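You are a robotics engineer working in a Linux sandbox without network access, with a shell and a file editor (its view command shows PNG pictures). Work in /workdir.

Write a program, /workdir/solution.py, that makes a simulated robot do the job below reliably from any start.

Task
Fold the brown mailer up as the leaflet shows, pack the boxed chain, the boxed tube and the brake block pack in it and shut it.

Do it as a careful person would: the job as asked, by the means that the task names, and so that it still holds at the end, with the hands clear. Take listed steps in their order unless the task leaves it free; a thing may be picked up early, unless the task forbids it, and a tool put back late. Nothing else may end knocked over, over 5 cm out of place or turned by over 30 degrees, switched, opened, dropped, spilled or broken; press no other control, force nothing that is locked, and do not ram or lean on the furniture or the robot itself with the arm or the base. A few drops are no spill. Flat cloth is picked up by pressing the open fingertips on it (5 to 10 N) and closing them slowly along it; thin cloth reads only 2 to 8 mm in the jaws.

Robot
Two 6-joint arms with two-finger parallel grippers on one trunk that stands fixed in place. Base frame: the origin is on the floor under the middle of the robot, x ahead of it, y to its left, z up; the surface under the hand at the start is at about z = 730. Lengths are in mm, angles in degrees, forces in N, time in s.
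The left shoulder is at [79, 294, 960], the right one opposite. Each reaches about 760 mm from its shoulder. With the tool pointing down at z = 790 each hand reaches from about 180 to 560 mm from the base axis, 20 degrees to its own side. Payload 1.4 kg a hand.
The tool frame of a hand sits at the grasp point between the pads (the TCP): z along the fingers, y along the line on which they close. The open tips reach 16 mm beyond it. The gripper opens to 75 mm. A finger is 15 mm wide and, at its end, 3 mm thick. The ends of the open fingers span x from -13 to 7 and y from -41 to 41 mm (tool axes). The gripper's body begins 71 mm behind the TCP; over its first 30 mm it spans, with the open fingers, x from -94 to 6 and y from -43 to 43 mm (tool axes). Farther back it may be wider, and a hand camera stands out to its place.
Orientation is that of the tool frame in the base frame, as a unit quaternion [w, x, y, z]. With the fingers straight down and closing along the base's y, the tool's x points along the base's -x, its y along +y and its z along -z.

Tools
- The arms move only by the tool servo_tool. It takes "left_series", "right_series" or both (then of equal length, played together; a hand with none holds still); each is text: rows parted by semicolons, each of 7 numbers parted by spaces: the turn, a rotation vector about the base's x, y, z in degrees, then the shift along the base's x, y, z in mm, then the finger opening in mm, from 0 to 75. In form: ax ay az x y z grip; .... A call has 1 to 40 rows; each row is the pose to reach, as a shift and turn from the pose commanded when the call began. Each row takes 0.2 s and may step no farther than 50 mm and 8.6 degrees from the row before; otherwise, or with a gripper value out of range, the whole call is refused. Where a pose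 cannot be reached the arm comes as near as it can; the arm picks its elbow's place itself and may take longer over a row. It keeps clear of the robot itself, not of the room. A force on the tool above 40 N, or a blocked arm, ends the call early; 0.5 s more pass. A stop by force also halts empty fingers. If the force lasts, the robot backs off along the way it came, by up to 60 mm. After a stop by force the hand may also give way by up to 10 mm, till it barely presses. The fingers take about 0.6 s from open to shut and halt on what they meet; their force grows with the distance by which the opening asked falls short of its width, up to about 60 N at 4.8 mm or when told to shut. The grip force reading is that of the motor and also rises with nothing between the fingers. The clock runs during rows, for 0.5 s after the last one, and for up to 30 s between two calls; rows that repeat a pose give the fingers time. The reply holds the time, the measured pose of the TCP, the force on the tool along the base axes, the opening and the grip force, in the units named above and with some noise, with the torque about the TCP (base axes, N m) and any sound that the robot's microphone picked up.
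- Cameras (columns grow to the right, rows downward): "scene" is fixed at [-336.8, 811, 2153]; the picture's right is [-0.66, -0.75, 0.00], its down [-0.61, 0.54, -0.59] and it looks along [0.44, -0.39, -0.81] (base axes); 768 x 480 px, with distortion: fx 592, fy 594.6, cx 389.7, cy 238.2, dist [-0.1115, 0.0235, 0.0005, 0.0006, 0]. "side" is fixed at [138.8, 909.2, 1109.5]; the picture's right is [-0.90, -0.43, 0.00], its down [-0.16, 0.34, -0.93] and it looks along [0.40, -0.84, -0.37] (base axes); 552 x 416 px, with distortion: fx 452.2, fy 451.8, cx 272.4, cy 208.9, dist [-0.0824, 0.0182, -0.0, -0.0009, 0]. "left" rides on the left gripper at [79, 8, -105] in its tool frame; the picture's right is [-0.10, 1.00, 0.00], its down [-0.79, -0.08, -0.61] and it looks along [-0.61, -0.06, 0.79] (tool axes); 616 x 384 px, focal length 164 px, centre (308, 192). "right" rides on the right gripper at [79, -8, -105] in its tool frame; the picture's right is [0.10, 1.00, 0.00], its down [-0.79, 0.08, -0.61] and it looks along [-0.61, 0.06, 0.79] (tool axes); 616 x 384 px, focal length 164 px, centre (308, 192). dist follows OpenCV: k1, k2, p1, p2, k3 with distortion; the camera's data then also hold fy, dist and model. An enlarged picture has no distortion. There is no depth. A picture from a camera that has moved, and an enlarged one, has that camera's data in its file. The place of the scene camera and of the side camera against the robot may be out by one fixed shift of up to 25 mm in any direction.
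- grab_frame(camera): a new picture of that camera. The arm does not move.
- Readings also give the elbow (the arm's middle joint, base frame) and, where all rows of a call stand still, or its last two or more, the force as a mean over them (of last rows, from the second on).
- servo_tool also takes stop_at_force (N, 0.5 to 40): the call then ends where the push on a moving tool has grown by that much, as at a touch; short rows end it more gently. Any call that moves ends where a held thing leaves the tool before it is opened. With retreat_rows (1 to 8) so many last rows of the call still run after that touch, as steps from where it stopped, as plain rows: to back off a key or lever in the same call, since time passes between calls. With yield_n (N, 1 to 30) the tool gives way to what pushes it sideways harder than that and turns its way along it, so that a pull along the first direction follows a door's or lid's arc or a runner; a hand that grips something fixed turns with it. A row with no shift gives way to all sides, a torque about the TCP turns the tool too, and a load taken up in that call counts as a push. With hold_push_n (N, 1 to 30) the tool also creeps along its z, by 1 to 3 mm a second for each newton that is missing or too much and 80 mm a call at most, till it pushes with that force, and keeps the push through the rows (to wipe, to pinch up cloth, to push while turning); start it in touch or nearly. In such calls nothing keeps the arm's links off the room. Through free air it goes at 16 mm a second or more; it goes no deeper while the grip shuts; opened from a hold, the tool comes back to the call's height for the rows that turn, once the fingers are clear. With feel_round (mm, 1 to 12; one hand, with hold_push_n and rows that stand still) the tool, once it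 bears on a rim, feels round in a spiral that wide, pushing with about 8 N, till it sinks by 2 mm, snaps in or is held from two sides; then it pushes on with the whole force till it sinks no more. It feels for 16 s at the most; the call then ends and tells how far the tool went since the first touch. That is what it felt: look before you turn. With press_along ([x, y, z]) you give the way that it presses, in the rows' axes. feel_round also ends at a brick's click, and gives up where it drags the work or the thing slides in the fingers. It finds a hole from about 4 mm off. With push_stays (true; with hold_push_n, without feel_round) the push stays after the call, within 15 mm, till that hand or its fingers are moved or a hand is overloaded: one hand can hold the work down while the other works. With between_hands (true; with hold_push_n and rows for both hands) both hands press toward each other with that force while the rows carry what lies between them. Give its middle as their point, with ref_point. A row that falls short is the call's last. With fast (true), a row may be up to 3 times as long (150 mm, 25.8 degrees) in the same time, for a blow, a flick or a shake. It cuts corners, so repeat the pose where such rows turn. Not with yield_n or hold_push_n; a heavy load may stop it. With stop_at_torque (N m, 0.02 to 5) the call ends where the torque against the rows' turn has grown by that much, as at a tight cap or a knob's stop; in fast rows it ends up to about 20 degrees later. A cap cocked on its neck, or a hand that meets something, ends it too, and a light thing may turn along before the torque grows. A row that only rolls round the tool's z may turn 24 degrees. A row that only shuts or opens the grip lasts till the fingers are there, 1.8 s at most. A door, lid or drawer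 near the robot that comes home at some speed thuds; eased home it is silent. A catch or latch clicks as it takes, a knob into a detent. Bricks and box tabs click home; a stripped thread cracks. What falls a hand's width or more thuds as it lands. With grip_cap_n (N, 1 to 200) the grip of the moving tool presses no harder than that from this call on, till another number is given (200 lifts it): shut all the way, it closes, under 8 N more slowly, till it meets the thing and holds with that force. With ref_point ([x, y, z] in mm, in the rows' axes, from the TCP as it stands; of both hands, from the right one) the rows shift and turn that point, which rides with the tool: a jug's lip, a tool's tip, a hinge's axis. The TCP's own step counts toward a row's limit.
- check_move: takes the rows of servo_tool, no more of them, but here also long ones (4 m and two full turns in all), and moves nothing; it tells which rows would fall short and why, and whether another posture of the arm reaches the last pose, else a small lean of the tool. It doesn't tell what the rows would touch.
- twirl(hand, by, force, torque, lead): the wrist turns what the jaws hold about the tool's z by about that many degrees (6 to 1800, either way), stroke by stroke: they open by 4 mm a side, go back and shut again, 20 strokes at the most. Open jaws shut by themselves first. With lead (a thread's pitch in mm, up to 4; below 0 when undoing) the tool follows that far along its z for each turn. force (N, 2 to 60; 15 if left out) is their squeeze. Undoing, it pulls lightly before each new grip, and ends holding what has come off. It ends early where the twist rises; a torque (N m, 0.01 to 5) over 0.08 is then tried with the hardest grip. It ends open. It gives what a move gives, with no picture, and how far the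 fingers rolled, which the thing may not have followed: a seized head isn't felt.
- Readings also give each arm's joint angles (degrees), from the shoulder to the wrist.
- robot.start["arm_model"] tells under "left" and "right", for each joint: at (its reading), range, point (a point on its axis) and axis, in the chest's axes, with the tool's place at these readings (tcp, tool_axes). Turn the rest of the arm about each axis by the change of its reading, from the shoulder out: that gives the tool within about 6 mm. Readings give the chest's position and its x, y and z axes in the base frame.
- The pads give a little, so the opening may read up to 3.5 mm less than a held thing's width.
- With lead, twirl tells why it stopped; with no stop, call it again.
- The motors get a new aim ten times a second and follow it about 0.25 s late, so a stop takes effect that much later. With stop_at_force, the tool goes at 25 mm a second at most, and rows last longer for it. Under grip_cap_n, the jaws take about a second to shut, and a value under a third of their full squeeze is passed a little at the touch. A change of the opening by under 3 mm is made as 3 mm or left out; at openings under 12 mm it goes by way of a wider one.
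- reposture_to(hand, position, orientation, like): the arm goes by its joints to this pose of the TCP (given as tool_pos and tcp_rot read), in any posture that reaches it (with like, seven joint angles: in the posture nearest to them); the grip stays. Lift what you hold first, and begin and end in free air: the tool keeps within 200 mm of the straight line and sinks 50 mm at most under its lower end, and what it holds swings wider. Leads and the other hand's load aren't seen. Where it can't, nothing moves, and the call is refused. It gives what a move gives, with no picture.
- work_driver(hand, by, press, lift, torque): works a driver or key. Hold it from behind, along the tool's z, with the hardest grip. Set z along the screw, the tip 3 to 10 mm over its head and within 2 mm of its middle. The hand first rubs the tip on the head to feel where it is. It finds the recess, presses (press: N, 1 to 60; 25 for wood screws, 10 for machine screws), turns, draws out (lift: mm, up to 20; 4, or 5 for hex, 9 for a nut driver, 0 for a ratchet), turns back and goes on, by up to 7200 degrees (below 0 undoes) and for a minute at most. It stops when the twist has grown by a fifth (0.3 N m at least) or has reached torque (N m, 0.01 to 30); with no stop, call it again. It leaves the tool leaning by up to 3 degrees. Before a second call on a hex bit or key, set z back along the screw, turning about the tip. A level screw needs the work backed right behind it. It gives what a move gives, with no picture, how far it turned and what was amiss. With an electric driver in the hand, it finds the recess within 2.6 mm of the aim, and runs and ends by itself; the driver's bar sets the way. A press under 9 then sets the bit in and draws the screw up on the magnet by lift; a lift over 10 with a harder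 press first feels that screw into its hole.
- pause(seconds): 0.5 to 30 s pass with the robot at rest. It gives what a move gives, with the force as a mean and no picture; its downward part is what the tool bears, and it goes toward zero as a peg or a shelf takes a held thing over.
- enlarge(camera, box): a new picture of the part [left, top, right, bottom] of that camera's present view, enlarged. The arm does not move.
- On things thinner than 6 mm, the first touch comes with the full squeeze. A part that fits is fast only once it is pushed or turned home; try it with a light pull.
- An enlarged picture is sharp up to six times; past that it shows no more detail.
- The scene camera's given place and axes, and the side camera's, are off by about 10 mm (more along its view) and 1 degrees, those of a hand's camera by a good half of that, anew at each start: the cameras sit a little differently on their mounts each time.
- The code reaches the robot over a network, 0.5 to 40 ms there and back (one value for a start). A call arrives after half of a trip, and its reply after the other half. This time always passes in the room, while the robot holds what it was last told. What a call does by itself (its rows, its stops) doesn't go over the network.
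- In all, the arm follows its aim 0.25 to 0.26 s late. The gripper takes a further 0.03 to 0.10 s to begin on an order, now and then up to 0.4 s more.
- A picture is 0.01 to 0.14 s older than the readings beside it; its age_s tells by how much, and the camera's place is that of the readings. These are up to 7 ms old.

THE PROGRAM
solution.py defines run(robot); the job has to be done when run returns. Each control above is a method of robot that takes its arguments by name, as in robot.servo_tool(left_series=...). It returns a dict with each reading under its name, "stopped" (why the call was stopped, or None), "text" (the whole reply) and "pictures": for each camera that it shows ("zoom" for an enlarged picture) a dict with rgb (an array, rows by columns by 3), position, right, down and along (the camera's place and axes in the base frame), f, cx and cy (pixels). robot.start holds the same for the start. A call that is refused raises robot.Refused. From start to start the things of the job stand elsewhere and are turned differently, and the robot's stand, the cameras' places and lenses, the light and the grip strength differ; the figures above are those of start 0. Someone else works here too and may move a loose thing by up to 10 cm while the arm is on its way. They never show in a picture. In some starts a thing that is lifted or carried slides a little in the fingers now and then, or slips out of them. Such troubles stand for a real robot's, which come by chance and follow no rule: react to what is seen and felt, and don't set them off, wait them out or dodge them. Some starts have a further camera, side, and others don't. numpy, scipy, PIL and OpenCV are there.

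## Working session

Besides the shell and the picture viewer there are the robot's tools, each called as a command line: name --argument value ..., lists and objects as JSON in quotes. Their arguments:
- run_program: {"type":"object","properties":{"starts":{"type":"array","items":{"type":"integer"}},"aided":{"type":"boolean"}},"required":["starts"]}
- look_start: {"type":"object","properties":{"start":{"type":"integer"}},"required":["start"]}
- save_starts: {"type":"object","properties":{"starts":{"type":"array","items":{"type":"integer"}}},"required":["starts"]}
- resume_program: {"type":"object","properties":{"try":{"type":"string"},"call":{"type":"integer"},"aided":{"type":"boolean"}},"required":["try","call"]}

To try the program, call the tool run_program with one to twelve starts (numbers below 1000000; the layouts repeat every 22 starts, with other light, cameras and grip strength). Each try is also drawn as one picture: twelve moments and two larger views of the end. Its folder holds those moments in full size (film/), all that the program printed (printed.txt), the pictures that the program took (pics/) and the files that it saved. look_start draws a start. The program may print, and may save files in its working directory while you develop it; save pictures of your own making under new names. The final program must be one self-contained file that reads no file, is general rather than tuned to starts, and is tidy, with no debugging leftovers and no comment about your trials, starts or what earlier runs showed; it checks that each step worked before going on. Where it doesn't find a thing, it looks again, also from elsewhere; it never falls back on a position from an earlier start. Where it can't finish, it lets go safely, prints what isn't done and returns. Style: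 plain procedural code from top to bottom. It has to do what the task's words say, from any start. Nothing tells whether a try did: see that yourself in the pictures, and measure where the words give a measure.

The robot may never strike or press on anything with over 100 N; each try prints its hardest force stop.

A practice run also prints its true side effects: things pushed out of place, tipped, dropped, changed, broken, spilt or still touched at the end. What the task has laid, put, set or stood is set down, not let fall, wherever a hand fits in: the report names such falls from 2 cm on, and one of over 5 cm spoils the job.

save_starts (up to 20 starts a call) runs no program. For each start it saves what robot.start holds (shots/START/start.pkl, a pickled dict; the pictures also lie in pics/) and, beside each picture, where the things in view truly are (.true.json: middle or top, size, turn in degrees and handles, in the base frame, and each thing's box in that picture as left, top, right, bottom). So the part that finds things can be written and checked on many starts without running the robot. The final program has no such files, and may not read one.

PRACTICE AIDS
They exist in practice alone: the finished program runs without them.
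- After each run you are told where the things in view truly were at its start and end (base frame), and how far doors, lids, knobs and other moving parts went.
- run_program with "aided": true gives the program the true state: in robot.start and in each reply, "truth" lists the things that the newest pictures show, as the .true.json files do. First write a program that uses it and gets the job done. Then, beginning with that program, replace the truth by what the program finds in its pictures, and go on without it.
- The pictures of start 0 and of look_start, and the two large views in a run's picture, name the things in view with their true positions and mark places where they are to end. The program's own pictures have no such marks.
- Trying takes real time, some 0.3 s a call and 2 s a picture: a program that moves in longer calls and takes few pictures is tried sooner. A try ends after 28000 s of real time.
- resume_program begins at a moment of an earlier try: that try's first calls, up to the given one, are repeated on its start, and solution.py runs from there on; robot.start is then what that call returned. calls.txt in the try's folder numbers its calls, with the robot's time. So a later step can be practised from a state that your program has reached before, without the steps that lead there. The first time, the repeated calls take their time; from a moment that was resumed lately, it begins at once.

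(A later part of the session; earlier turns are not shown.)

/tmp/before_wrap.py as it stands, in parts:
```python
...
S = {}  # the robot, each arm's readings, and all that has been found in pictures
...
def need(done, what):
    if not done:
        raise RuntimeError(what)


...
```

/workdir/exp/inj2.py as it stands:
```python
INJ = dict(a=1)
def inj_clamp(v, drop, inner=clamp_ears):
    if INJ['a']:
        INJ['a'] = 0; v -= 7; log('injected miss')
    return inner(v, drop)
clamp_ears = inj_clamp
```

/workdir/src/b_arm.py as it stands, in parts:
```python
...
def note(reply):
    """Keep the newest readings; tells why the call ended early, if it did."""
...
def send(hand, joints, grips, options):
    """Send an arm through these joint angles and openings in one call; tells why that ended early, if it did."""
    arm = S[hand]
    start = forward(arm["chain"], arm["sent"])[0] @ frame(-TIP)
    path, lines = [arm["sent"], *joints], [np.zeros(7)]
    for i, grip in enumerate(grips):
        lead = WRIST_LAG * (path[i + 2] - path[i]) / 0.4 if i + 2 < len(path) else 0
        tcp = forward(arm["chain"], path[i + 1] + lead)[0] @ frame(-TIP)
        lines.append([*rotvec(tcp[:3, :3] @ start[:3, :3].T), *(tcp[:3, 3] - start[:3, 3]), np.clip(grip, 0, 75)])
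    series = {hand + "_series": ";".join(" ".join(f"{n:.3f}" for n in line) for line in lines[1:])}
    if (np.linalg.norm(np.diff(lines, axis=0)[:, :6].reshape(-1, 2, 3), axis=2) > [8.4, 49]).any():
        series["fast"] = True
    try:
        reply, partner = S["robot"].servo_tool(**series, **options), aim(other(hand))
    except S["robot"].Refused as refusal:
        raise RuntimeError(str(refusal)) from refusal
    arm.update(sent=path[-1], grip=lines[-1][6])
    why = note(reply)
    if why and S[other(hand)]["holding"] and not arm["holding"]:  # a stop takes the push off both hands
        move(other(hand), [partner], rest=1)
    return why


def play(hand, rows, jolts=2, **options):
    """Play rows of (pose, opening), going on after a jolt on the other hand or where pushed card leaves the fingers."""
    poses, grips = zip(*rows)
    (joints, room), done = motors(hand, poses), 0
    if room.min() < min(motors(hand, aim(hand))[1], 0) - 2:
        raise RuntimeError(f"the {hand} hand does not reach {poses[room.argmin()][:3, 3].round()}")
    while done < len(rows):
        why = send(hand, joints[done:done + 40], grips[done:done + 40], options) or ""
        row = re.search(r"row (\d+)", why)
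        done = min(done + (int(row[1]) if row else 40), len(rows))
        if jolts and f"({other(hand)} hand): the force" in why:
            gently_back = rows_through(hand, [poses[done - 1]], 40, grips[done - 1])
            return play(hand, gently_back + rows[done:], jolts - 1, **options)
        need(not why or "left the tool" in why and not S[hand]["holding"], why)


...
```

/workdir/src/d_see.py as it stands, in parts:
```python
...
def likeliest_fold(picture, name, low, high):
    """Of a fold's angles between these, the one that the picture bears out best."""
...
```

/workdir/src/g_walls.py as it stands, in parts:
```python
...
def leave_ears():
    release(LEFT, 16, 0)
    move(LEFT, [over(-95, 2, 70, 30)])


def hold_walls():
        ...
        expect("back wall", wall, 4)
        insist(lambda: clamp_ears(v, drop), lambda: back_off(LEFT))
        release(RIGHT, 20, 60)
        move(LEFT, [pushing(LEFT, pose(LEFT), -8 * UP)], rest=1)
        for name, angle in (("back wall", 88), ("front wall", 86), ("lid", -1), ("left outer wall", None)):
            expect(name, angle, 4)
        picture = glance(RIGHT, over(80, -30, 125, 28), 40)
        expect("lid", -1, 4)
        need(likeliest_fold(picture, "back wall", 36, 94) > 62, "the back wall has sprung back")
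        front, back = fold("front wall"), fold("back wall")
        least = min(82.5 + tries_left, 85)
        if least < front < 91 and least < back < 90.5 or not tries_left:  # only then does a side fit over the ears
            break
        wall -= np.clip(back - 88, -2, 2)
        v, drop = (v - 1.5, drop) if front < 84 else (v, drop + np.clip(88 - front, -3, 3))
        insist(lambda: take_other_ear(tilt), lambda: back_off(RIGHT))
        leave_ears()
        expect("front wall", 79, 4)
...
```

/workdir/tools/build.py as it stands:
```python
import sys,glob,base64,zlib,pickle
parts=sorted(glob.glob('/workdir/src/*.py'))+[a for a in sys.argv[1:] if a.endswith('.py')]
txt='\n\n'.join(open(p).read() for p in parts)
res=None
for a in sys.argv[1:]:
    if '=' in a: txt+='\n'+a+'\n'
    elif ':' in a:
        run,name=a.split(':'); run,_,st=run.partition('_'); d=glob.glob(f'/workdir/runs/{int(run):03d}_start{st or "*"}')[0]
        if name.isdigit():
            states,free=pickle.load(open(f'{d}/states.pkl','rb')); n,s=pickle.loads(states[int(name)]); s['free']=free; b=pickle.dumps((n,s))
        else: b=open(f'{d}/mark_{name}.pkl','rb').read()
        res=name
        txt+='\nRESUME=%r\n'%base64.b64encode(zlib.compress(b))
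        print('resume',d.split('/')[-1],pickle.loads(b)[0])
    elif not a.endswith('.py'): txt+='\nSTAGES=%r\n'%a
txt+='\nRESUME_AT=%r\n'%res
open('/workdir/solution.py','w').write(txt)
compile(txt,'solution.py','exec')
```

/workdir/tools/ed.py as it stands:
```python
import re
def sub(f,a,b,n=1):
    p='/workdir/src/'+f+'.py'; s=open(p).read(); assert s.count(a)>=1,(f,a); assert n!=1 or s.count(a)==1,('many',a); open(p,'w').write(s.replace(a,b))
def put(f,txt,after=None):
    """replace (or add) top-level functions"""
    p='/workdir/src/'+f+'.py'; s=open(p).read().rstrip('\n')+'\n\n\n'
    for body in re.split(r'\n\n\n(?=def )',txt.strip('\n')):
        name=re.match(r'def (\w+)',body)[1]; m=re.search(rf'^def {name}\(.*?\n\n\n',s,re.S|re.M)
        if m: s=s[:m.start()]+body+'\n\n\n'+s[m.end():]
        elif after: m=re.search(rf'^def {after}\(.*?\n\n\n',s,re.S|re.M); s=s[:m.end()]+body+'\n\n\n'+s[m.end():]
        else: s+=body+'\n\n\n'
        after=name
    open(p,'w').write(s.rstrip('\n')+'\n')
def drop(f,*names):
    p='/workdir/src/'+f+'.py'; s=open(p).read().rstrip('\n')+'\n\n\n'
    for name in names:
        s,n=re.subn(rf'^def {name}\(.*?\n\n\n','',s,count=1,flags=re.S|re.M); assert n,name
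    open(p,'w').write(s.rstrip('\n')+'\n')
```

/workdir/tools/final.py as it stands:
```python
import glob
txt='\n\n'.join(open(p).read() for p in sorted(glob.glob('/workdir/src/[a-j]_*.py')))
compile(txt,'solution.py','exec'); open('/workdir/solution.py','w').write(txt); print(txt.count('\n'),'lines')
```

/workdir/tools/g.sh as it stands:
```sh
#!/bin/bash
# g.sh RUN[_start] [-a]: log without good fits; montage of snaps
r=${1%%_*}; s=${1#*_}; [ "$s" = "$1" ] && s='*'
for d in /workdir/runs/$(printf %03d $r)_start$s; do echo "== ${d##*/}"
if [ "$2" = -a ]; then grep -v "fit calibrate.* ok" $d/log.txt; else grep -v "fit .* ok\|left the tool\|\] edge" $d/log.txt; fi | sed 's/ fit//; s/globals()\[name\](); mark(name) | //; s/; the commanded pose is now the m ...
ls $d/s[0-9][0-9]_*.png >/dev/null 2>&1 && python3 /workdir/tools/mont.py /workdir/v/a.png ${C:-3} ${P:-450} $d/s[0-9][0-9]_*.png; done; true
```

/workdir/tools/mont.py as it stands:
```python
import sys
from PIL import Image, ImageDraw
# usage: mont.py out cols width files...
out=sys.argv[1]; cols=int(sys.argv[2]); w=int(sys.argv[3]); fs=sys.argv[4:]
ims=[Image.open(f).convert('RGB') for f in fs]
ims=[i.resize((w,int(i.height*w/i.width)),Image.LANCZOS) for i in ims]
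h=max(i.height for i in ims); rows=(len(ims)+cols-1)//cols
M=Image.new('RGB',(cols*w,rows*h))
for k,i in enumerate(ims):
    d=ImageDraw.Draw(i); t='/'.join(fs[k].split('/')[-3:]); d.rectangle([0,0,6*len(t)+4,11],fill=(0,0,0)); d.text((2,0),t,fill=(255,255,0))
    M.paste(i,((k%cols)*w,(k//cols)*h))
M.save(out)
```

View /workdir/runs/102_start72/film.png

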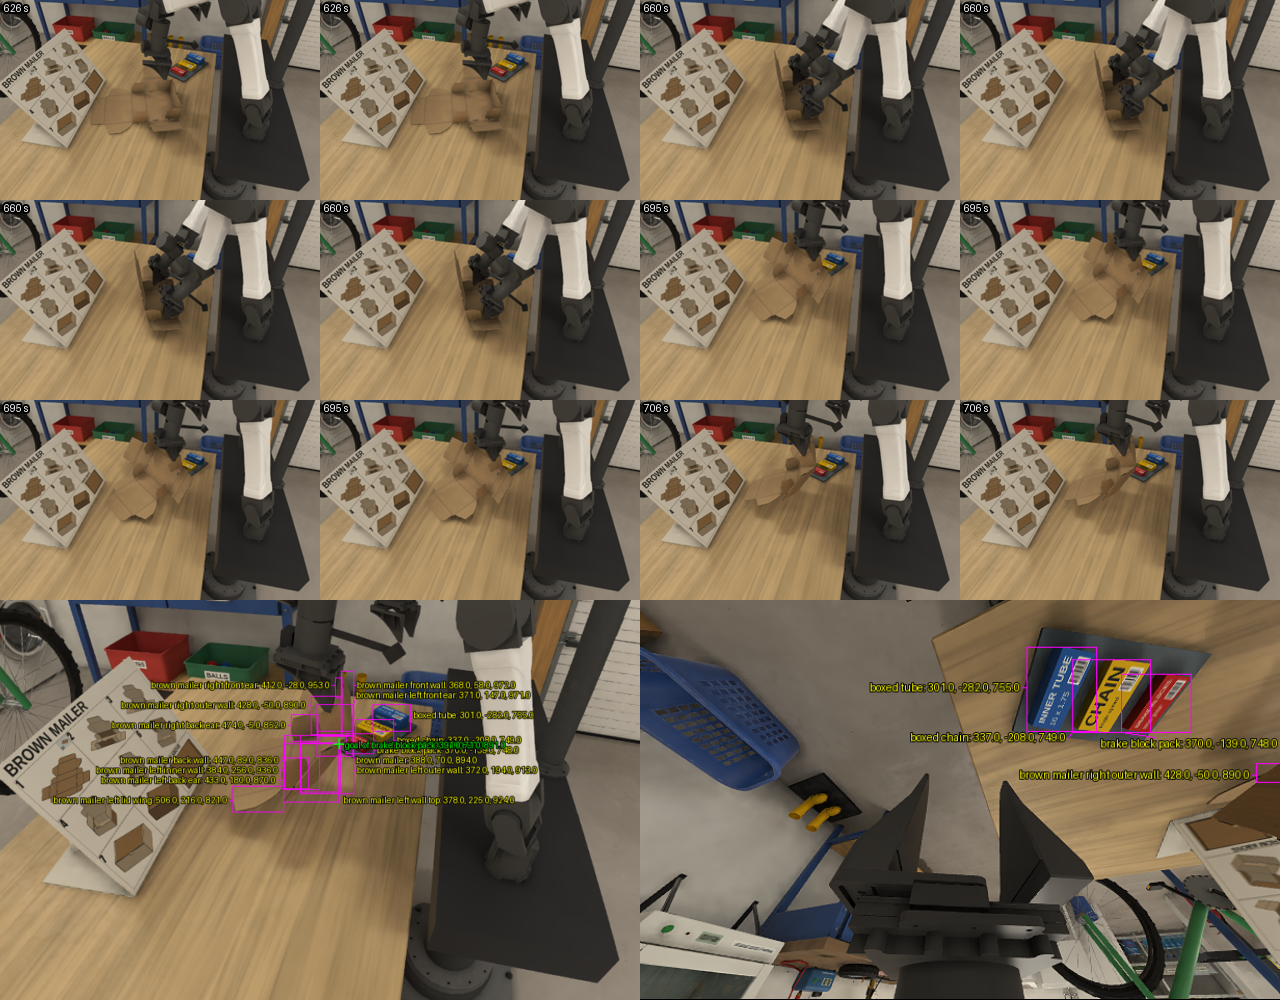

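```bash
cd /workdir && cat > /tmp/e.py <<'EOF'
exec(open('/workdir/tools/ed.py').read())
sub('b_arm','''    arm.update(sent=path[-1], grip=lines[-1][6])
    why = note(reply)
''','''    arm["sent"] = path[-1]
    why = note(reply)
''')
sub('b_arm','''        done = min(done + (int(row[1]) if row else 40), len(rows))
''','''        done = min(done + (int(row[1]) if row else 40), len(rows))
        S[hand]["grip"] = np.clip(grips[done - 1], 0, 75)
''')
EOF
python3 /tmp/e.py; grep -n 'send(\|"grip"' src/[a-j]_*.py; cat src/h_pack.py src/i_lid.py src/j_run.py
```

```text
src/b_arm.py:139:def send(hand, joints, grips, options):
src/b_arm.py:169:        why = send(hand, joints[done:done + 40], grips[done:done + 40], options) or ""
src/b_arm.py:172:        S[hand]["grip"] = np.clip(grips[done - 1], 0, 75)
src/b_arm.py:193:    grip = S[hand]["grip"] if grip is None else grip
src/b_arm.py:220:    grip = S[hand]["grip"] if grip is None else grip
src/b_arm.py:230:    grips = np.where(steps < way[len(up) - 1], max(grip, S[hand]["grip"]), grip)  # no closing till it is clear
src/b_arm.py:282:    for goal, grip in ((T, S[hand]["grip"]), (T, wider), (drawn_back(hand, T, 50), wider)):
# ---------------------------------------------------------------- packing with the right hand
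# A carton's frame sits in the middle of its underside, with x along its length.
CHAIN, TUBE, BRAKES = "boxed chain", "boxed tube", "brake block pack"
CARTONS = {CHAIN: vec(88, 52, 20), TUBE: vec(92, 44, 32), BRAKES: vec(74, 36, 18)}
BOARD = 9.0
ROUND = np.array([cos(np.arange(0, 360, 6)), sin(np.arange(0, 360, 6))])


def corners(T, size):
    return apply(T, np.array(list(product((-0.5, 0.5), (-0.5, 0.5), (0, 1)))) * size)


def over_table(picture, patch):
    """Where over the table a patch of a picture lies."""
    C = camera(picture)
    ray = C[:3, :3] @ vec(*((patch.min(0) + patch.max(0)) / 2 - [picture["cx"], picture["cy"]]), picture["f"])
    return (C[:3, 3] + ray * (TABLE + 20 - C[2, 3]) / min(ray[2], -0.01))[:2]


def patches(picture, name):
    """The outlines of the largest patches of a carton's colour."""
    r, g, b = np.moveaxis(np.log(cv2.blur(picture["rgb"].astype(np.float32), (3, 3)) + 15), 2, 0)
    tint = {CHAIN: (g - b) * (r - g < 0.5), TUBE: b - r, BRAKES: (r - g) * (r - g > g - b)}[name]
    tint = tint - max(np.percentile(tint, 60), 0.12)

    def solid(mask):
        closed = cv2.morphologyEx(np.uint8(mask), cv2.MORPH_CLOSE, np.ones((5, 5)))
        return cv2.morphologyEx(closed, cv2.MORPH_OPEN, np.ones((3, 3)))

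    count, labels = cv2.connectedComponents(solid(tint > 0.24))
    vivid = np.flatnonzero(np.bincount(labels[tint > 0.42], minlength=count)[1:] > 60) + 1
    cores = [solid((labels == i) & (tint > 0.33 * np.percentile(tint[labels == i], 90))) for i in vivid]
    hulls = sorted((cv2.convexHull(cv2.findNonZero(core))[:, 0] for core in cores if core.any()), key=cv2.contourArea)
    return [hull for hull in hulls if (np.abs(over_table(picture, hull) - [480, -80]) < [340, 480]).all()][-2:]


def fit_carton(picture, patch, T, size, spread):
    """Shift and turn a carton, within these spreads, till its outline fits a patch; tells what share is amiss."""
    C, extent, fingers = camera(picture), (patch @ ROUND).max(0) + 1, np.float32(finger_shadow(picture, S["x"]))

    def moved(z):
        return T @ frame((z * spread)[:3], from_rotvec((z * spread)[3:]))

    def overhang(z):
        return (project(picture, C, corners(moved(z), size)) @ ROUND).max(0) - extent

    def misses(z):
        miss = overhang(z) / 3
        return np.r_[np.where(miss > 0, np.sqrt(np.log1p(miss ** 2)) * np.maximum(shown, 0.1), miss), z]

    z, shown = np.zeros(6), 1
    for _ in range(2):
        fit = least_squares(misses, z, max_nfev=30)
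        z, points = fit.x, corners(moved(fit.x), size)
        pixels = project(picture, C, points)
        shown = (~hidden(points, C[:3, 3], panel_frames()) & (sample(fingers, pixels) == 0))[(pixels @ ROUND).argmax(0)]
    return np.quantile(np.abs(overhang(z)), max(0.75 * shown.mean(), 0.3)) / extent.mean(), fit.cost, moved(z)


def support(picture, T, size):
    """The height of what a carton lies on: the mailer, the grey board or the table."""
    if (np.abs(apply(inv(box_frame()), T[:3, 3])[:2]) < [90, 57]).all():
        return TABLE + 2 * HALF_CARD
    ring = apply(T, np.c_[ROUND.T / np.abs(ROUND).max(0)[:, None] * (size[:2] / 2 + 7), np.zeros(ROUND.shape[1])])
    wood = brown_parts(picture).astype(np.float32)
    for patch in patches(picture, CHAIN) + patches(picture, BRAKES):
        cv2.fillConvexPoly(wood, patch, 0)
    wood = sample(cv2.erode(wood, np.ones((7, 7))), project(picture, camera(picture), ring))
    return TABLE + BOARD * ((wood > 0.5).mean() < 0.2)


def spot_carton(picture, name):
    """Note where a carton lies, flat or on its side, if the picture shows it."""
    finds = []
    for patch in patches(picture, name):
        x, y = over_table(picture, patch)
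        fits = [(*fit_carton(picture, patch, frame(6 * UP) @ on_table(x, y, yaw), size, vec(30, 30, 3, 0, 0, 60)), size)
                for size in (CARTONS[name], CARTONS[name][[0, 2, 1]]) for yaw in (0, 60, 120)]
        finds.append(min(fits, key=lambda fit: fit[1] * (1.6 if fit[3][2] > fit[3][1] else 1)))
    amiss, cost, T, size = min(finds, key=lambda fit: fit[0], default=[1] * 4)
    if amiss > (0.2 if cost < 5 else 0.13):
        return False
    T[2, 3] = support(picture, T, size)
    fits = [fit_carton(picture, patch, T, size, vec(10, 10, 0, 0, 0, 10)) for patch in patches(picture, name)]
    S[name] = min(fits, key=lambda fit: fit[1])[2], size
    return True


def look_for(name):
    """Find a carton: where it was last seen, or else wherever it may lie."""
    places = [(430, -240), (600, -150), (300, -280), (500, -400), (400, -30), box_frame()[:2, 3]]
    for x, y in ([S[name][0][:2, 3]] if name in S else []) + places:
        tilt = np.interp(np.hypot(x - 60, y + 300), [300, 600], [0, 25])
        travel(RIGHT, facing(RIGHT, vec(x, y, TABLE), 290, tilt), 110, 75, rest=2)
        picture = photo(RIGHT)
        if name in [each for each in CARTONS if (each == name or each not in S) and spot_carton(picture, each)]:
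            return
    raise RuntimeError(f"the {name} is not to be seen")


def hand_turn(tilt, lean):
    return turn([1, 0, 0], lean) @ turn([0, 1, 0], -tilt) @ DOWN


def best_hold(poses, opening, height):
    """The first of these poses that the hand reaches, also from above, and in which it is clear of the mailer."""
    poses = np.array(poses)
    room = np.minimum(motors(RIGHT, poses)[1], motors(RIGHT, frame(height * UP) @ poses)[1])
    need(room.max() > 3, "the place is out of reach")
    return max(poses[room > 3][:60],
               key=lambda T: min(clearance([frame(z * UP) @ T for z in (0, 7, 14, 21)], opening), 4))


def plan_grip(name):
    """A grip across a carton, tilted as the mailer will need it, that leans sideways no more than it must."""
    T, (_, width, height) = S[name]
    choices = sorted(product((0, 180), (28, 22, 34, 16, 40, 46, 8), range(-30, 31, 3), (0, -12, 12)),
                     key=lambda c: abs(c[2]) + 0.3 * abs(c[1] - 28) + 0.3 * abs(c[3]))

    def grip(end, tilt, lean, along):
        z = max(height - 14, 4 + width / 2 * sin(abs(lean)), 6)
        return T @ frame([along, 0, z], turn(UP, end) @ hand_turn(tilt, lean))

    return best_hold([grip(*choice) for choice in choices], width + 8, 40)


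def lean_of(T):
    return np.degrees(np.arcsin(T[2, 1]))


def high_over(T):
    return [T, *in_reach(RIGHT, [frame(z * UP) @ T for z in (40, 60, 80)])][-1]


def in_mailer(name):
    """A carton's corners in the mailer's frame."""
    return apply(inv(box_frame()), corners(*S[name]))


def inside(name):
    return (np.abs(in_mailer(name).mean(0)[:2]) < [90, 57]).all()


def pick(name):
    """Take a carton and lift it; tells where it sits in the hand."""
    for _ in range(4):
        before, G = S[name][0], plan_grip(name)
        travel(RIGHT, high_over(G), 85, 75, rest=2)
        if not spot_carton(photo(RIGHT), name):
            look_for(name)
        elif np.linalg.norm((S[name][0] - before)[:3, 3]) < 15:
            break
    (T, size), G = S[name], plan_grip(name)
    slant = sin(abs(lean_of(G)))
    opening = size[1] + (9 if inside(name) else 18)
    above = frame((opening - size[1]) / 2 * slant * UP) @ G
    move(RIGHT, [high_over(G)], grip=opening, rest=1)
    place(RIGHT, [above], speed=80)
    move(RIGHT, [G], grip=0, grip_cap_n=14, rest=6)
    need(abs(S[RIGHT]["width"] - size[1]) < 7 and S[RIGHT]["squeeze"] > 5, f"the fingers missed the {name}")
    held = inv(pose(RIGHT)) @ T
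    held[1, 3] -= apply(held, [0, 0, size[2] / 2])[1]
    holds(RIGHT, np.vstack([corners(held, size * [k, 1, 1]) for k in (0, 0.5, 1)]))
    move(RIGHT, [frame(40 * UP) @ G], speed=60)
    return held


def packing_poses():
    return {RIGHT: [over(u, 0, z, 31) for u in (-57, 57) for z in (10, 85)], LEFT: [over(*FROM_FRONT[0])]}


def to_packing_place():
    make_room(BETWEEN_HANDS, packing_poses)
    park(LEFT)
    S["packing place"] = S["x"][PART["box"]].copy()


def look_into_box():
    """Look into the mailer, once the left hand has fetched it back if it has got away."""
    picture = look(RIGHT, INTO_BOX, drift=(3, 3, 1))
    if lies_at(S["packing place"], 28):
        return picture
    park(RIGHT)
    look(LEFT, FROM_FRONT)
    to_packing_place()
    return look(RIGHT, INTO_BOX)


def slot(name, side):
    """How far from the mailer's middle a carton is to lie: the chain in the middle, the others beside it."""
    if name == CHAIN:
        return -3 * side
    s = side if name == TUBE else -side
    return s * min((min((s * in_mailer(CHAIN)[:, 0]).max(), 35) + 84) / 2, 79 - S[name][1][1] / 2)


def put(name, held, u):
    """Set a held carton down in the mailer, at this distance from its middle."""
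    size = S[name][1]

    def setting(tilt, lean):
        R = hand_turn(tilt, lean)
        along = R @ held[:3, 0]
        T = frame(0, turn(UP, 90 - np.degrees(np.arctan(along[1] / along[0]))) @ R)
        points = corners(T @ held, size)
        return box_frame() @ frame(vec(u, 3, 2 * HALF_CARD) - [*points.mean(0)[:2], min(points[:, 2].min(), -4)]) @ T

    def plan():
        ways = sorted(product(range(18, 44, 2), range(-20, 21, 2)), key=lambda way: -(hand_turn(*way) @ held[:3, 2])[2])
        return best_hold([setting(*way) for way in ways], size[1] + 6, 72)

    def above(T):
        return frame(72 * UP - 8 * box_frame()[:3, 1]) @ T

    def arrive():
        goal, B = above(plan()), box_frame()[:3, :3]
        if abs(apply(inv(box_frame()), aim(RIGHT)[:3, 3])[0]) > 100:
            travel(RIGHT, frame(B @ [195 - u, -25, 16]) @ goal, 70)
            move(RIGHT, [frame(B @ [0, -25, 16]) @ goal, goal], rest=2)
        else:
            travel(RIGHT, goal, 55, rest=2)
        picture, before = photo(RIGHT, [98, 50, 518, 312]), S["x"][PART["box"]].copy()
        loosen("box", (4, 4, 2))
        return picture, fit_mailer(picture) and lies_at(before, 20)

    picture, there = arrive()
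    if not there:
        look_into_box()
        picture, _ = arrive()
    fits = [fit_carton(picture, patch, pose(RIGHT) @ held, size, vec(8, 1, 4, 5, 8, 2))
            for patch in patches(picture, name)]
    need(fits and S[RIGHT]["width"] > size[1] - 7, f"the {name} has slipped out")
    held = inv(pose(RIGHT)) @ min(fits, key=lambda fit: fit[1])[2]
    T = plan()
    place(RIGHT, [above(T), frame(8 * UP) @ T], speed=70)
    holds_nothing(RIGHT)
    move(RIGHT, [frame(-9 * UP) @ aim(RIGHT)], speed=30, rest=1)
    move(RIGHT, [T], grip=S[RIGHT]["width"] + 7, grip_cap_n=200, rest=2)
    S[name] = T @ held, size
    move(RIGHT, [frame(30 * UP) @ T, above(T)], speed=70)


def lies_well(name):
    """Whether a carton lies in the mailer, clear of where the lid's flaps come down."""
    points = in_mailer(name)
    return np.abs(points[:, 0]).max() < 82 and -51 < points[:, 1].min() < 20


def pack():
    to_packing_place()
    for name in CARTONS:
        if name not in S:
            look_for(name)
    side = 1 if lean_of(plan_grip(TUBE)) > lean_of(plan_grip(BRAKES)) - 1 else -1
    for _ in range(10):
        name = next((name for name in CARTONS if not lies_well(name)), None)
        if not name:
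            break
        went_well(RIGHT, lambda: put(name, pick(name), slot(name, side)))
        picture = look_into_box()
        for each in CARTONS:
            if (each == name or inside(each)) and not spot_carton(picture, each):
                look_for(each)
    need(all(inside(name) for name in CARTONS), "not all cartons are in the mailer")
    park(RIGHT)
# ---------------------------------------------------------------- shutting the lid with the left hand
SHUTTING_PLACE = vec(426, 145, -113)


def lid_frame(angle):
    """On the lid's hinge: z leads along the lid, y out of its top."""
    return box_frame() @ frame([0, 59, 62.5], turn([1, 0, 0], angle))


def by_wing(s, angle, tilt):
    """Holding a wing of the upright lid by its faces, from above and outside."""
    wing = lid_frame(0) @ frame([s * 87.4, 0, 71], turn(UP, -s * angle))
    return wing @ frame([s * 38, 0, 0], axes([-s * sin(tilt), 0, -cos(tilt)], [s, 0, 0]))


def tuck_frame(angle, lid=0.0, u=0.0):
    return lid_frame(lid) @ frame([u, 0, 114.3], turn([1, 0, 0], angle))


def by_tuck(angle):
    """Holding the upright lid's tuck flap by its faces."""
    return tuck_frame(angle) @ frame([0, 0, 32], axes(-UP, [1, 0, 0]))


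def one_finger(point, lean, width, force):
    """A row with the front fingertip at a point, exerting a force; with a width below 0, the rear one."""
    T = frame(point, over(0, 0, 0, lean, 0, 90)[:3, :3]) @ frame([0, -width / 2, 0])
    return pushing(LEFT, T, force, [0, width / 2, 0]), abs(width)


def astride_tuck(lid, angle, reach, lean, spare, force):
    """One fingertip on the tuck flap, pushing toward the lid's hinge, and the other behind the lid."""
    point, hinge = apply(tuck_frame(angle, lid, 20), [0, HALF_CARD, reach]), lid_frame(lid)
    depth = max(reach * sin(angle) / cos(lid - lean), reach * sin(lid + angle - lean))
    push = force * unit(apply(hinge, [20, 0, 0]) - point) - np.interp(lid, [40, 65], [0, 1.5]) * hinge[:3, 1]
    return one_finger(point, lean, min(depth + HALF_CARD * (1 - cos(angle)) + spare, 75), push)


def on_lid(angle, back, lean, width, force):
    """The rear fingertip on the lid, this far behind its front edge."""
    lid = lid_frame(angle)
    return one_finger(apply(lid, [20, HALF_CARD, 114.3 - back]), lean, -width, -force * lid[:3, 1])


def go_through(row, stages, steps, **options):
    rows = [row(*stage) for a, b in zip(stages, stages[1:]) for stage in [*np.linspace(a, b, steps + 1)[1:], b, b]]
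    play(LEFT, rows, **options)


def turn_wing(side, top):
    name, s = side + " lid wing", SIGN[side]
    angles = np.linspace(max(fold(name), 28), top, 16)
    tilt = next((t for t in range(68, 48, -4)
                 if motors(LEFT, [by_wing(s, a, t) @ frame([0, 0, -25]) for a in angles])[1].min() > 4), 48)
    path = in_reach(LEFT, [by_wing(s, a, tilt) for a in angles])
    need(path, "the wing is out of reach")
    take(LEFT, path[0], 56 if fold(name) < 50 else 34, 34)
    move(LEFT, path, speed=50, rest=2)
    wait(12)
    move(LEFT, [by_wing(s, a, tilt) for a in np.linspace(angles[len(path) - 1], 93, 6)], rest=1)
    release(LEFT, 20, 40)
    pivot = lid_frame(0) @ frame([s * 87.4, 0, 0])
    expect_moved(pivot @ frame(0, turn(UP, -s * 7)) @ inv(pivot), [6, 6, 4])
    expect(name, KEPT * (top - 10), 8)
    expect("lid", None, 4)


def turn_tuck():
    T = by_tuck(max(fold("tuck flap"), 12))
    travel(LEFT, T @ frame([0, -10, -34]), 110, 50)
    place(LEFT, [T @ frame([0, -8, 0])])
    move(LEFT, [T], grip=20, rest=1)
    shut_on_card(LEFT)
    move(LEFT, in_reach(LEFT, [by_tuck(a) for a in np.linspace(max(fold("tuck flap"), 12), 84, 25)]), speed=50, rest=2)
    wait(10)
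    move(LEFT, [by_tuck(a) for a in (64, 56, 47)], rest=1)
    release(LEFT, 24, 40)
    expect("tuck flap", 44, 6)
    expect("lid", None, 4)


def squeeze_tuck(top):
    """Fold the tuck flap right over; the lid nods at first, or the fingertip would slip."""
    lid, now = fold("lid"), min(fold("tuck flap"), 72)
    nod = np.interp(now, [42, 70], [15, 0])
    stages = [(lid, now - 8, 44, 10, 20, 0), (lid + nod, now + 19, 44, 10, 20, 1.5),
              (lid + nod / 2, now + 38, 44, 8, 14, 3), (0, top, 43, 6, 2, 4)]
    T, width = astride_tuck(*stages[0])
    travel(LEFT, frame(20 * UP) @ T, 200, width)
    place(LEFT, [T])
    go_through(astride_tuck, stages, 8)
    wait(12)
    go_through(astride_tuck, [stages[-1], (0, 90, 42, 6, 8, 2), (0, 45, 42, 8, 20, 0)], 5)
    expect("tuck flap", KEPT * top, 6)
    expect("lid", None, 8)


def press_lid(angle):
    """Press the lid home from this angle, and hold it there till its crease has set."""
    go_through(on_lid, [(angle, 52, 3, 75, 3), (90, 48, 0, 75, 5)], 8)
    for _ in range(7):
        if S[LEFT]["force"][2] < 12:
            move(LEFT, [frame(-2.5 * UP) @ aim(LEFT)], rest=2)
    wait(20)
    move(LEFT, [frame(z * UP) @ pose(LEFT) for z in (0, 60)], speed=50, grip_cap_n=200)
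    expect("lid", 88, 6)
    expect("tuck flap", 90, 4)


def press_again():
    travel(LEFT, on_lid(60, 52, 3, 75, 0)[0], 160, 75)
    press_lid(60)


def bend_lid():
    stages = [(-4, 12, 2, 75, 0), (20, 14, 12, 75, 1.5), (45, 16, 20, 75, 2), (66, 18, 20, 75, 2)]
    travel(LEFT, on_lid(-5, -10, 2, 75, 0)[0], 200, 75)
    go_through(on_lid, stages[:1] + stages, 8, grip_cap_n=10)
    wait(8)
    go_through(on_lid, [stages[-1], (33, 16, 20, 75, 0)], 4)
    move(LEFT, [frame(80 * UP) @ aim(LEFT)], grip_cap_n=200)
    expect("lid", 36, 6)
    expect("tuck flap", None, 4)


def tuck_in():
    """Lower the lid with the tuck flap squeezed toward it, so that this goes in behind the front wall."""
    lid, tuck = min(fold("lid"), 53), min(fold("tuck flap"), 80)
    stages = [(lid - 3, tuck - 8, 42, 0, 22, 0), (lid / 2 + 26, 78, 42, -1, 20, 1), (52, 94, 42, -1, 2, 2.5),
              (53, 120, 42, 7, 0, 1.5), (74, 120, 42, 28, 0, 1)]
    T, width = astride_tuck(*stages[0])
    travel(LEFT, frame(20 * UP) @ T, 170, width)
    place(LEFT, [T])
    go_through(astride_tuck, stages, 7, grip_cap_n=15)
    go_through(on_lid, [(74, 58, 28, 55, 2), (78, 56, 12, 58, 3), (82, 52, 3, 75, 3)], 6)
    press_lid(82)


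def crease_lid():
    look(LEFT, FROM_FRONT)
    for side in HANDS:
        wing, home = side + " lid wing", SHUTTING_PLACE - [0, 0, 3 * SIGN[side]]
        bring_to(home, 16)
        work_fold(wing, 87, lambda attempt: turn_wing(side, min(160 + 2 * attempt, 164)), home, 4, FROM_FRONT)
        need(fold(wing) > 80, f"the {wing} springs back")
    for least, step in ((34, lambda attempt: turn_tuck()), (57, lambda attempt: squeeze_tuck(115 + 5 * attempt))):
        need(work_fold("tuck flap", least, step, SHUTTING_PLACE, 4, AT_LID + FROM_FRONT), "the tuck flap springs back")


def cartons_show(picture):
    places = [over_table(picture, patch) for name in CARTONS for patch in patches(picture, name)]
    return any(np.linalg.norm(place - box_frame()[:2, 3]) < 110 for place in places)


def expect_lid_open():
    expect("lid", 54, 8)
    expect("tuck flap", 64, 8)


def shut_lid():
    for _ in range(8):
        pressed = fold("lid") > 20
        went_well(LEFT, press_again if fold("lid") > 69 else tuck_in if pressed else bend_lid)
        picture = insist(lambda: look(LEFT, FROM_FRONT, {"lid": (-3, 95 if pressed else 60)}), expect_lid_open, 2)
        if cartons_show(picture):
            scan_fold(picture, "lid", -3, 66)
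        elif fold("lid") > 87:
            return
        if fold("lid") < 69:
            scan_fold(picture, "tuck flap", 50, 85)
    raise RuntimeError("the lid does not stay shut")
# ---------------------------------------------------------------- the job
STEPS = (("find the blank", survey),
         ("crease the front wall and its ears", crease_front),
         ("crease the sides and the back ears", crease_sides),
         ("bring the blank between the hands", to_work_place),
         ("stand the front and back walls up", stand_walls),
         ("lock the sides", join_walls),
         ("pack the cartons", pack),
         ("fold the lid's flaps", crease_lid),
         ("shut the lid", shut_lid))


def run(robot):
    begin(robot)
    for i, (_, step) in enumerate(STEPS):
        try:
            step()
        except (RuntimeError, ValueError, robot.Refused) as trouble:
            print(f"Stopped: {trouble}. Not done: {'; '.join(what for what, _ in STEPS[i:])}.")
            for hand in HANDS:
                back_off(hand)
            break
    for hand in HANDS:
        with contextlib.suppress(RuntimeError):
            park(hand)
```

```bash
cd /workdir && cat > /tmp/e.py <<'EOF'
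exec(open('/workdir/tools/ed.py').read())
sub('g_walls','''        need(likeliest_fold(picture, "back wall", 36, 94) > 62, "the back wall has sprung back")
''','''        if likeliest_fold(picture, "back wall", 36, 94) < 62:
            leave_ears()
            raise RuntimeError("the back wall has sprung back")
''')
EOF
python3 /tmp/e.py; python3 tools/build.py stand_walls,join_walls exp/inj2.py 100_72:to_work_place
```

```text
resume 100_start72 286
```

resume_program --try "100_start72" --call 286 --aided true

```text
start 72: the program ran to its end; ended at 824 s after 115 calls; force stops 0; side effects: none; picture: runs/103_start72/film.png
truly, at the start (base frame, mm): brown mailer middle [364.0, 220.0, 731.0], turned -120.0 degrees; boxed chain middle [337.0, -208.0, 749.0], turned 155.0 degrees; brown mailer inside top [367.0, 218.0, 733.0], turned -120.0 degrees; boxed tube middle [301.0, -282.0, 755.0], turned 152.0 degrees; brake block pack middle [370.0, -139.0, 748.0], turned 154.0 degrees; brown mailer right outer wall middle [299.0, 109.0, 731.0], turned to -0.0 degrees (shut 90.0, open 0.0); brown mailer right front ear middle [226.0, 160.0, 731.0], turned to -0.0 degrees (shut 90.0, open 0.0); brown mailer right wall top middle [282.0, 80.0, 731.0], turned to 0.0 degrees (shut 90.0, open 0.0); bicycle spares board middle [336.0, -210.0, 734.0], turned 154.0 degrees; brown mailer front wall middle [286.0, 265.0, 731.0], turned to 0.0 degrees (shut 90.0, open 0.0); brown mailer right inner wall middle [265.0, 51.0, 731.0], turned to 0.0 degrees (shut 90.0, open 0.0); brown mailer right back ear middle [379.0, 71.0, 731.0], turned to 0.0 degrees (shut 90.0, open 0.0); brown mailer back wall middle [441.0, 175.0, 731.0], turned to -0.0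 degrees (shut 90.0, open 0.0); brown mailer right lid wing middle [463.0, 36.0, 731.0], turned to 0.0 degrees (shut 90.0, open 0.0); brown mailer left outer wall middle [429.0, 332.0, 731.0], turned to -0.0 degrees (shut 90.0, open 0.0); brown mailer left front ear middle [348.0, 369.0, 731.0], turned to -0.0 degrees (shut 90.0, open 0.0)
truly, at the end (base frame, mm): brown mailer middle [409.0, 103.0, 731.0], turned -74.0 degrees; boxed chain middle [337.0, -208.0, 749.0], turned 155.0 degrees; brown mailer inside top [413.0, 104.0, 733.0], turned -74.0 degrees; boxed tube middle [301.0, -282.0, 755.0], turned 152.0 degrees; brake block pack middle [370.0, -139.0, 748.0], turned 154.0 degrees; brown mailer tuck flap middle [470.0, 120.0, 934.0], turned to -0.0 degrees (shut 90.0, open 0.0); brown mailer lid middle [468.0, 120.0, 850.0], turned to -0.1 degrees (shut 90.0, open 0.0); brown mailer front wall middle [352.0, 87.0, 762.0], turned to 88.9 degrees (shut 90.0, open 0.0); brown mailer left lid wing middle [437.0, 225.0, 851.0], turned to 1.2 degrees (shut 90.0, open 0.0); brown mailer left wall top middle [383.0, 195.0, 793.0], turned to 81.8 degrees (shut 90.0, open 0.0); brown mailer right lid wing middle [498.0, 15.0, 851.0], turned to 1.2 degrees (shut 90.0, open 0.0); brown mailer right wall top middle [435.0, 12.0, 793.0], turned to 81.3 degrees (shut 90.0, open 0.0); brown mailer left front ear middle [351.0, 185.0, 761.0], turned to 89.5 degrees (shut 90.0, open 0.0); brown mailer left inner wall middle [384.0, 191.0, 763.0], turned to 97.4 degrees (shut 90.0, open 0.0); brown mailer right front ear middle [403.0, 3.0, 761.0], turned to 89.5 degrees (shut 90.0, open 0.0); brown mailer right inner wall middle [434.0, 15.0, 764.0], turned to 97.9 degrees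 (shut 90.0, open 0.0)
truly, parts that move: brown mailer right outer wall turns from 90 (shut) to 0 (open) degrees: -0 at the start, -0 to 90.4 on the way, 89.6 at the end; brown mailer right front ear turns from 90 (shut) to 0 (open) degrees: -0 at the start, -0 to 90.6 on the way, 89.5 at the end; brown mailer right wall top turns from 90 (shut) to 0 (open) degrees: 0 at the start, 0 to 99.6 on the way, 81.3 at the end; brown mailer front wall turns from 90 (shut) to 0 (open) degrees: 0 at the start, 0 to 88.9 on the way, 88.9 at the end; brown mailer right inner wall turns from 90 (shut) to 0 (open) degrees: 0 at the start, 0 to 100.3 on the way, 97.9 at the end; brown mailer right back ear turns from 90 (shut) to 0 (open) degrees: 0 at the start, 0 to 91.2 on the way, 89.5 at the end; brown mailer back wall turns from 90 (shut) to 0 (open) degrees: -0 at the start, -0 to 88.9 on the way, 88.9 at the end; brown mailer right lid wing turns from 90 (shut) to 0 (open) degrees: 0 at the start, 0 to 1.2 on the way, 1.2 at the end
```

```bash
cd /workdir && W=170 tools/g.sh 103_72 -a
```

```text
== 103_start72
[293 643s] glance r ok 80/105:0.27 err-4,2,-1 FW=80 BW=61 LFE=88 LBE=94 LOW=32 LLW=5 RFE=90 RBE=91 ROW=31 RIW=4 !BW61/56
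[301 655s] injected miss
[303 657s] glance l ok 82/103:0.31 err-6,3,0 BW=81
[314 671s] glance r ok 83/117:0.22 err-6,3,0 FW=88 BW=88 LID=-2 !BW88/38
[318 676s] PRINT setback: the back wall has sprung back
[327 690s] look l ok 69/96:0.23 err-6,-1,0 FW=80 BW=53 LOW=30 !BW53/37
[327 690s] look l ok 100/137:0.25 err-6,-1,0 BW=37 LBE=91
[330 700s] look r ok 111/144:0.29 err-6,-1,0
[332 702s] look r ok 115/142:0.33 err-6,-1,0
[335 711s] look l ok 113/144:0.30 err-6,0,0
[342 726s] glance r ok 83/112:0.25 err-7,1,0 BW=71
[352 740s] glance l ok 81/103:0.30 err-6,4,0 BW=86 !RIW6/0
[363 755s] glance r ok 94/128:0.25 err-7,1,0 FW=90
[363 755s] MARK stand_walls real 180 M408,104,-74 BW=88 FW=88 LBE=91 LFE=91 LOW=26 RFE=90
[367 772s] STOPPED wrap_side>keep stopped in row 21 (right hand): the held thing left the tool
[369 773s] NOTE heard click, click
[380 785s] glance l ok 80/117:0.20 err-6,1,0 LID=-1 ROW=90 RWT=81 RIW=98
[384 801s] STOPPED wrap_side>keep stopped in row 21 (left hand): the held thing left the tool
[390 808s] NOTE heard click, click
[401 824s] look l ok 91/116:0.30 err-6,1,0 BW=89 LFE=90 LOW=91 LWT=81 LIW=98
[401 824s] MARK join_walls real 322 M409,103,-74 FW=89 LFE=90 LIW=97 LWT=82 RFE=90 RIW=98 RWT=81
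[401 824s] real time 322
```

```bash
cd /workdir && cp -r src old/src_104 && python3 tools/final.py && cp solution.py old/final_104.py && wc -l solution.py && python3 -m pyflakes solution.py; python3 -c "import ast;ast.parse(open('solution.py').read())" && grep -n "truth\|open(\|pickle\|DEV" solution.py; ls runs | sed 's/.*start//' | sort -n | uniq | tr '\n' ' '
```

```text
1983 lines
1983 solution.py
1940:def expect_lid_open():
0 1 2 3 8 10 11 12 13 14 16 18 20 21 22 23 25 26 27 28 29 30 31 34 36 39 40 41 43 44 45 46 47 48 49 50 51 52 53 54 55 56 57 58 59 60 61 62 63 66 67 69 71 72 73 74 78 83 84 85 86 88 89 90 91 92 93 94 95 96 97 98 python3.13: No module named pyflakes
```

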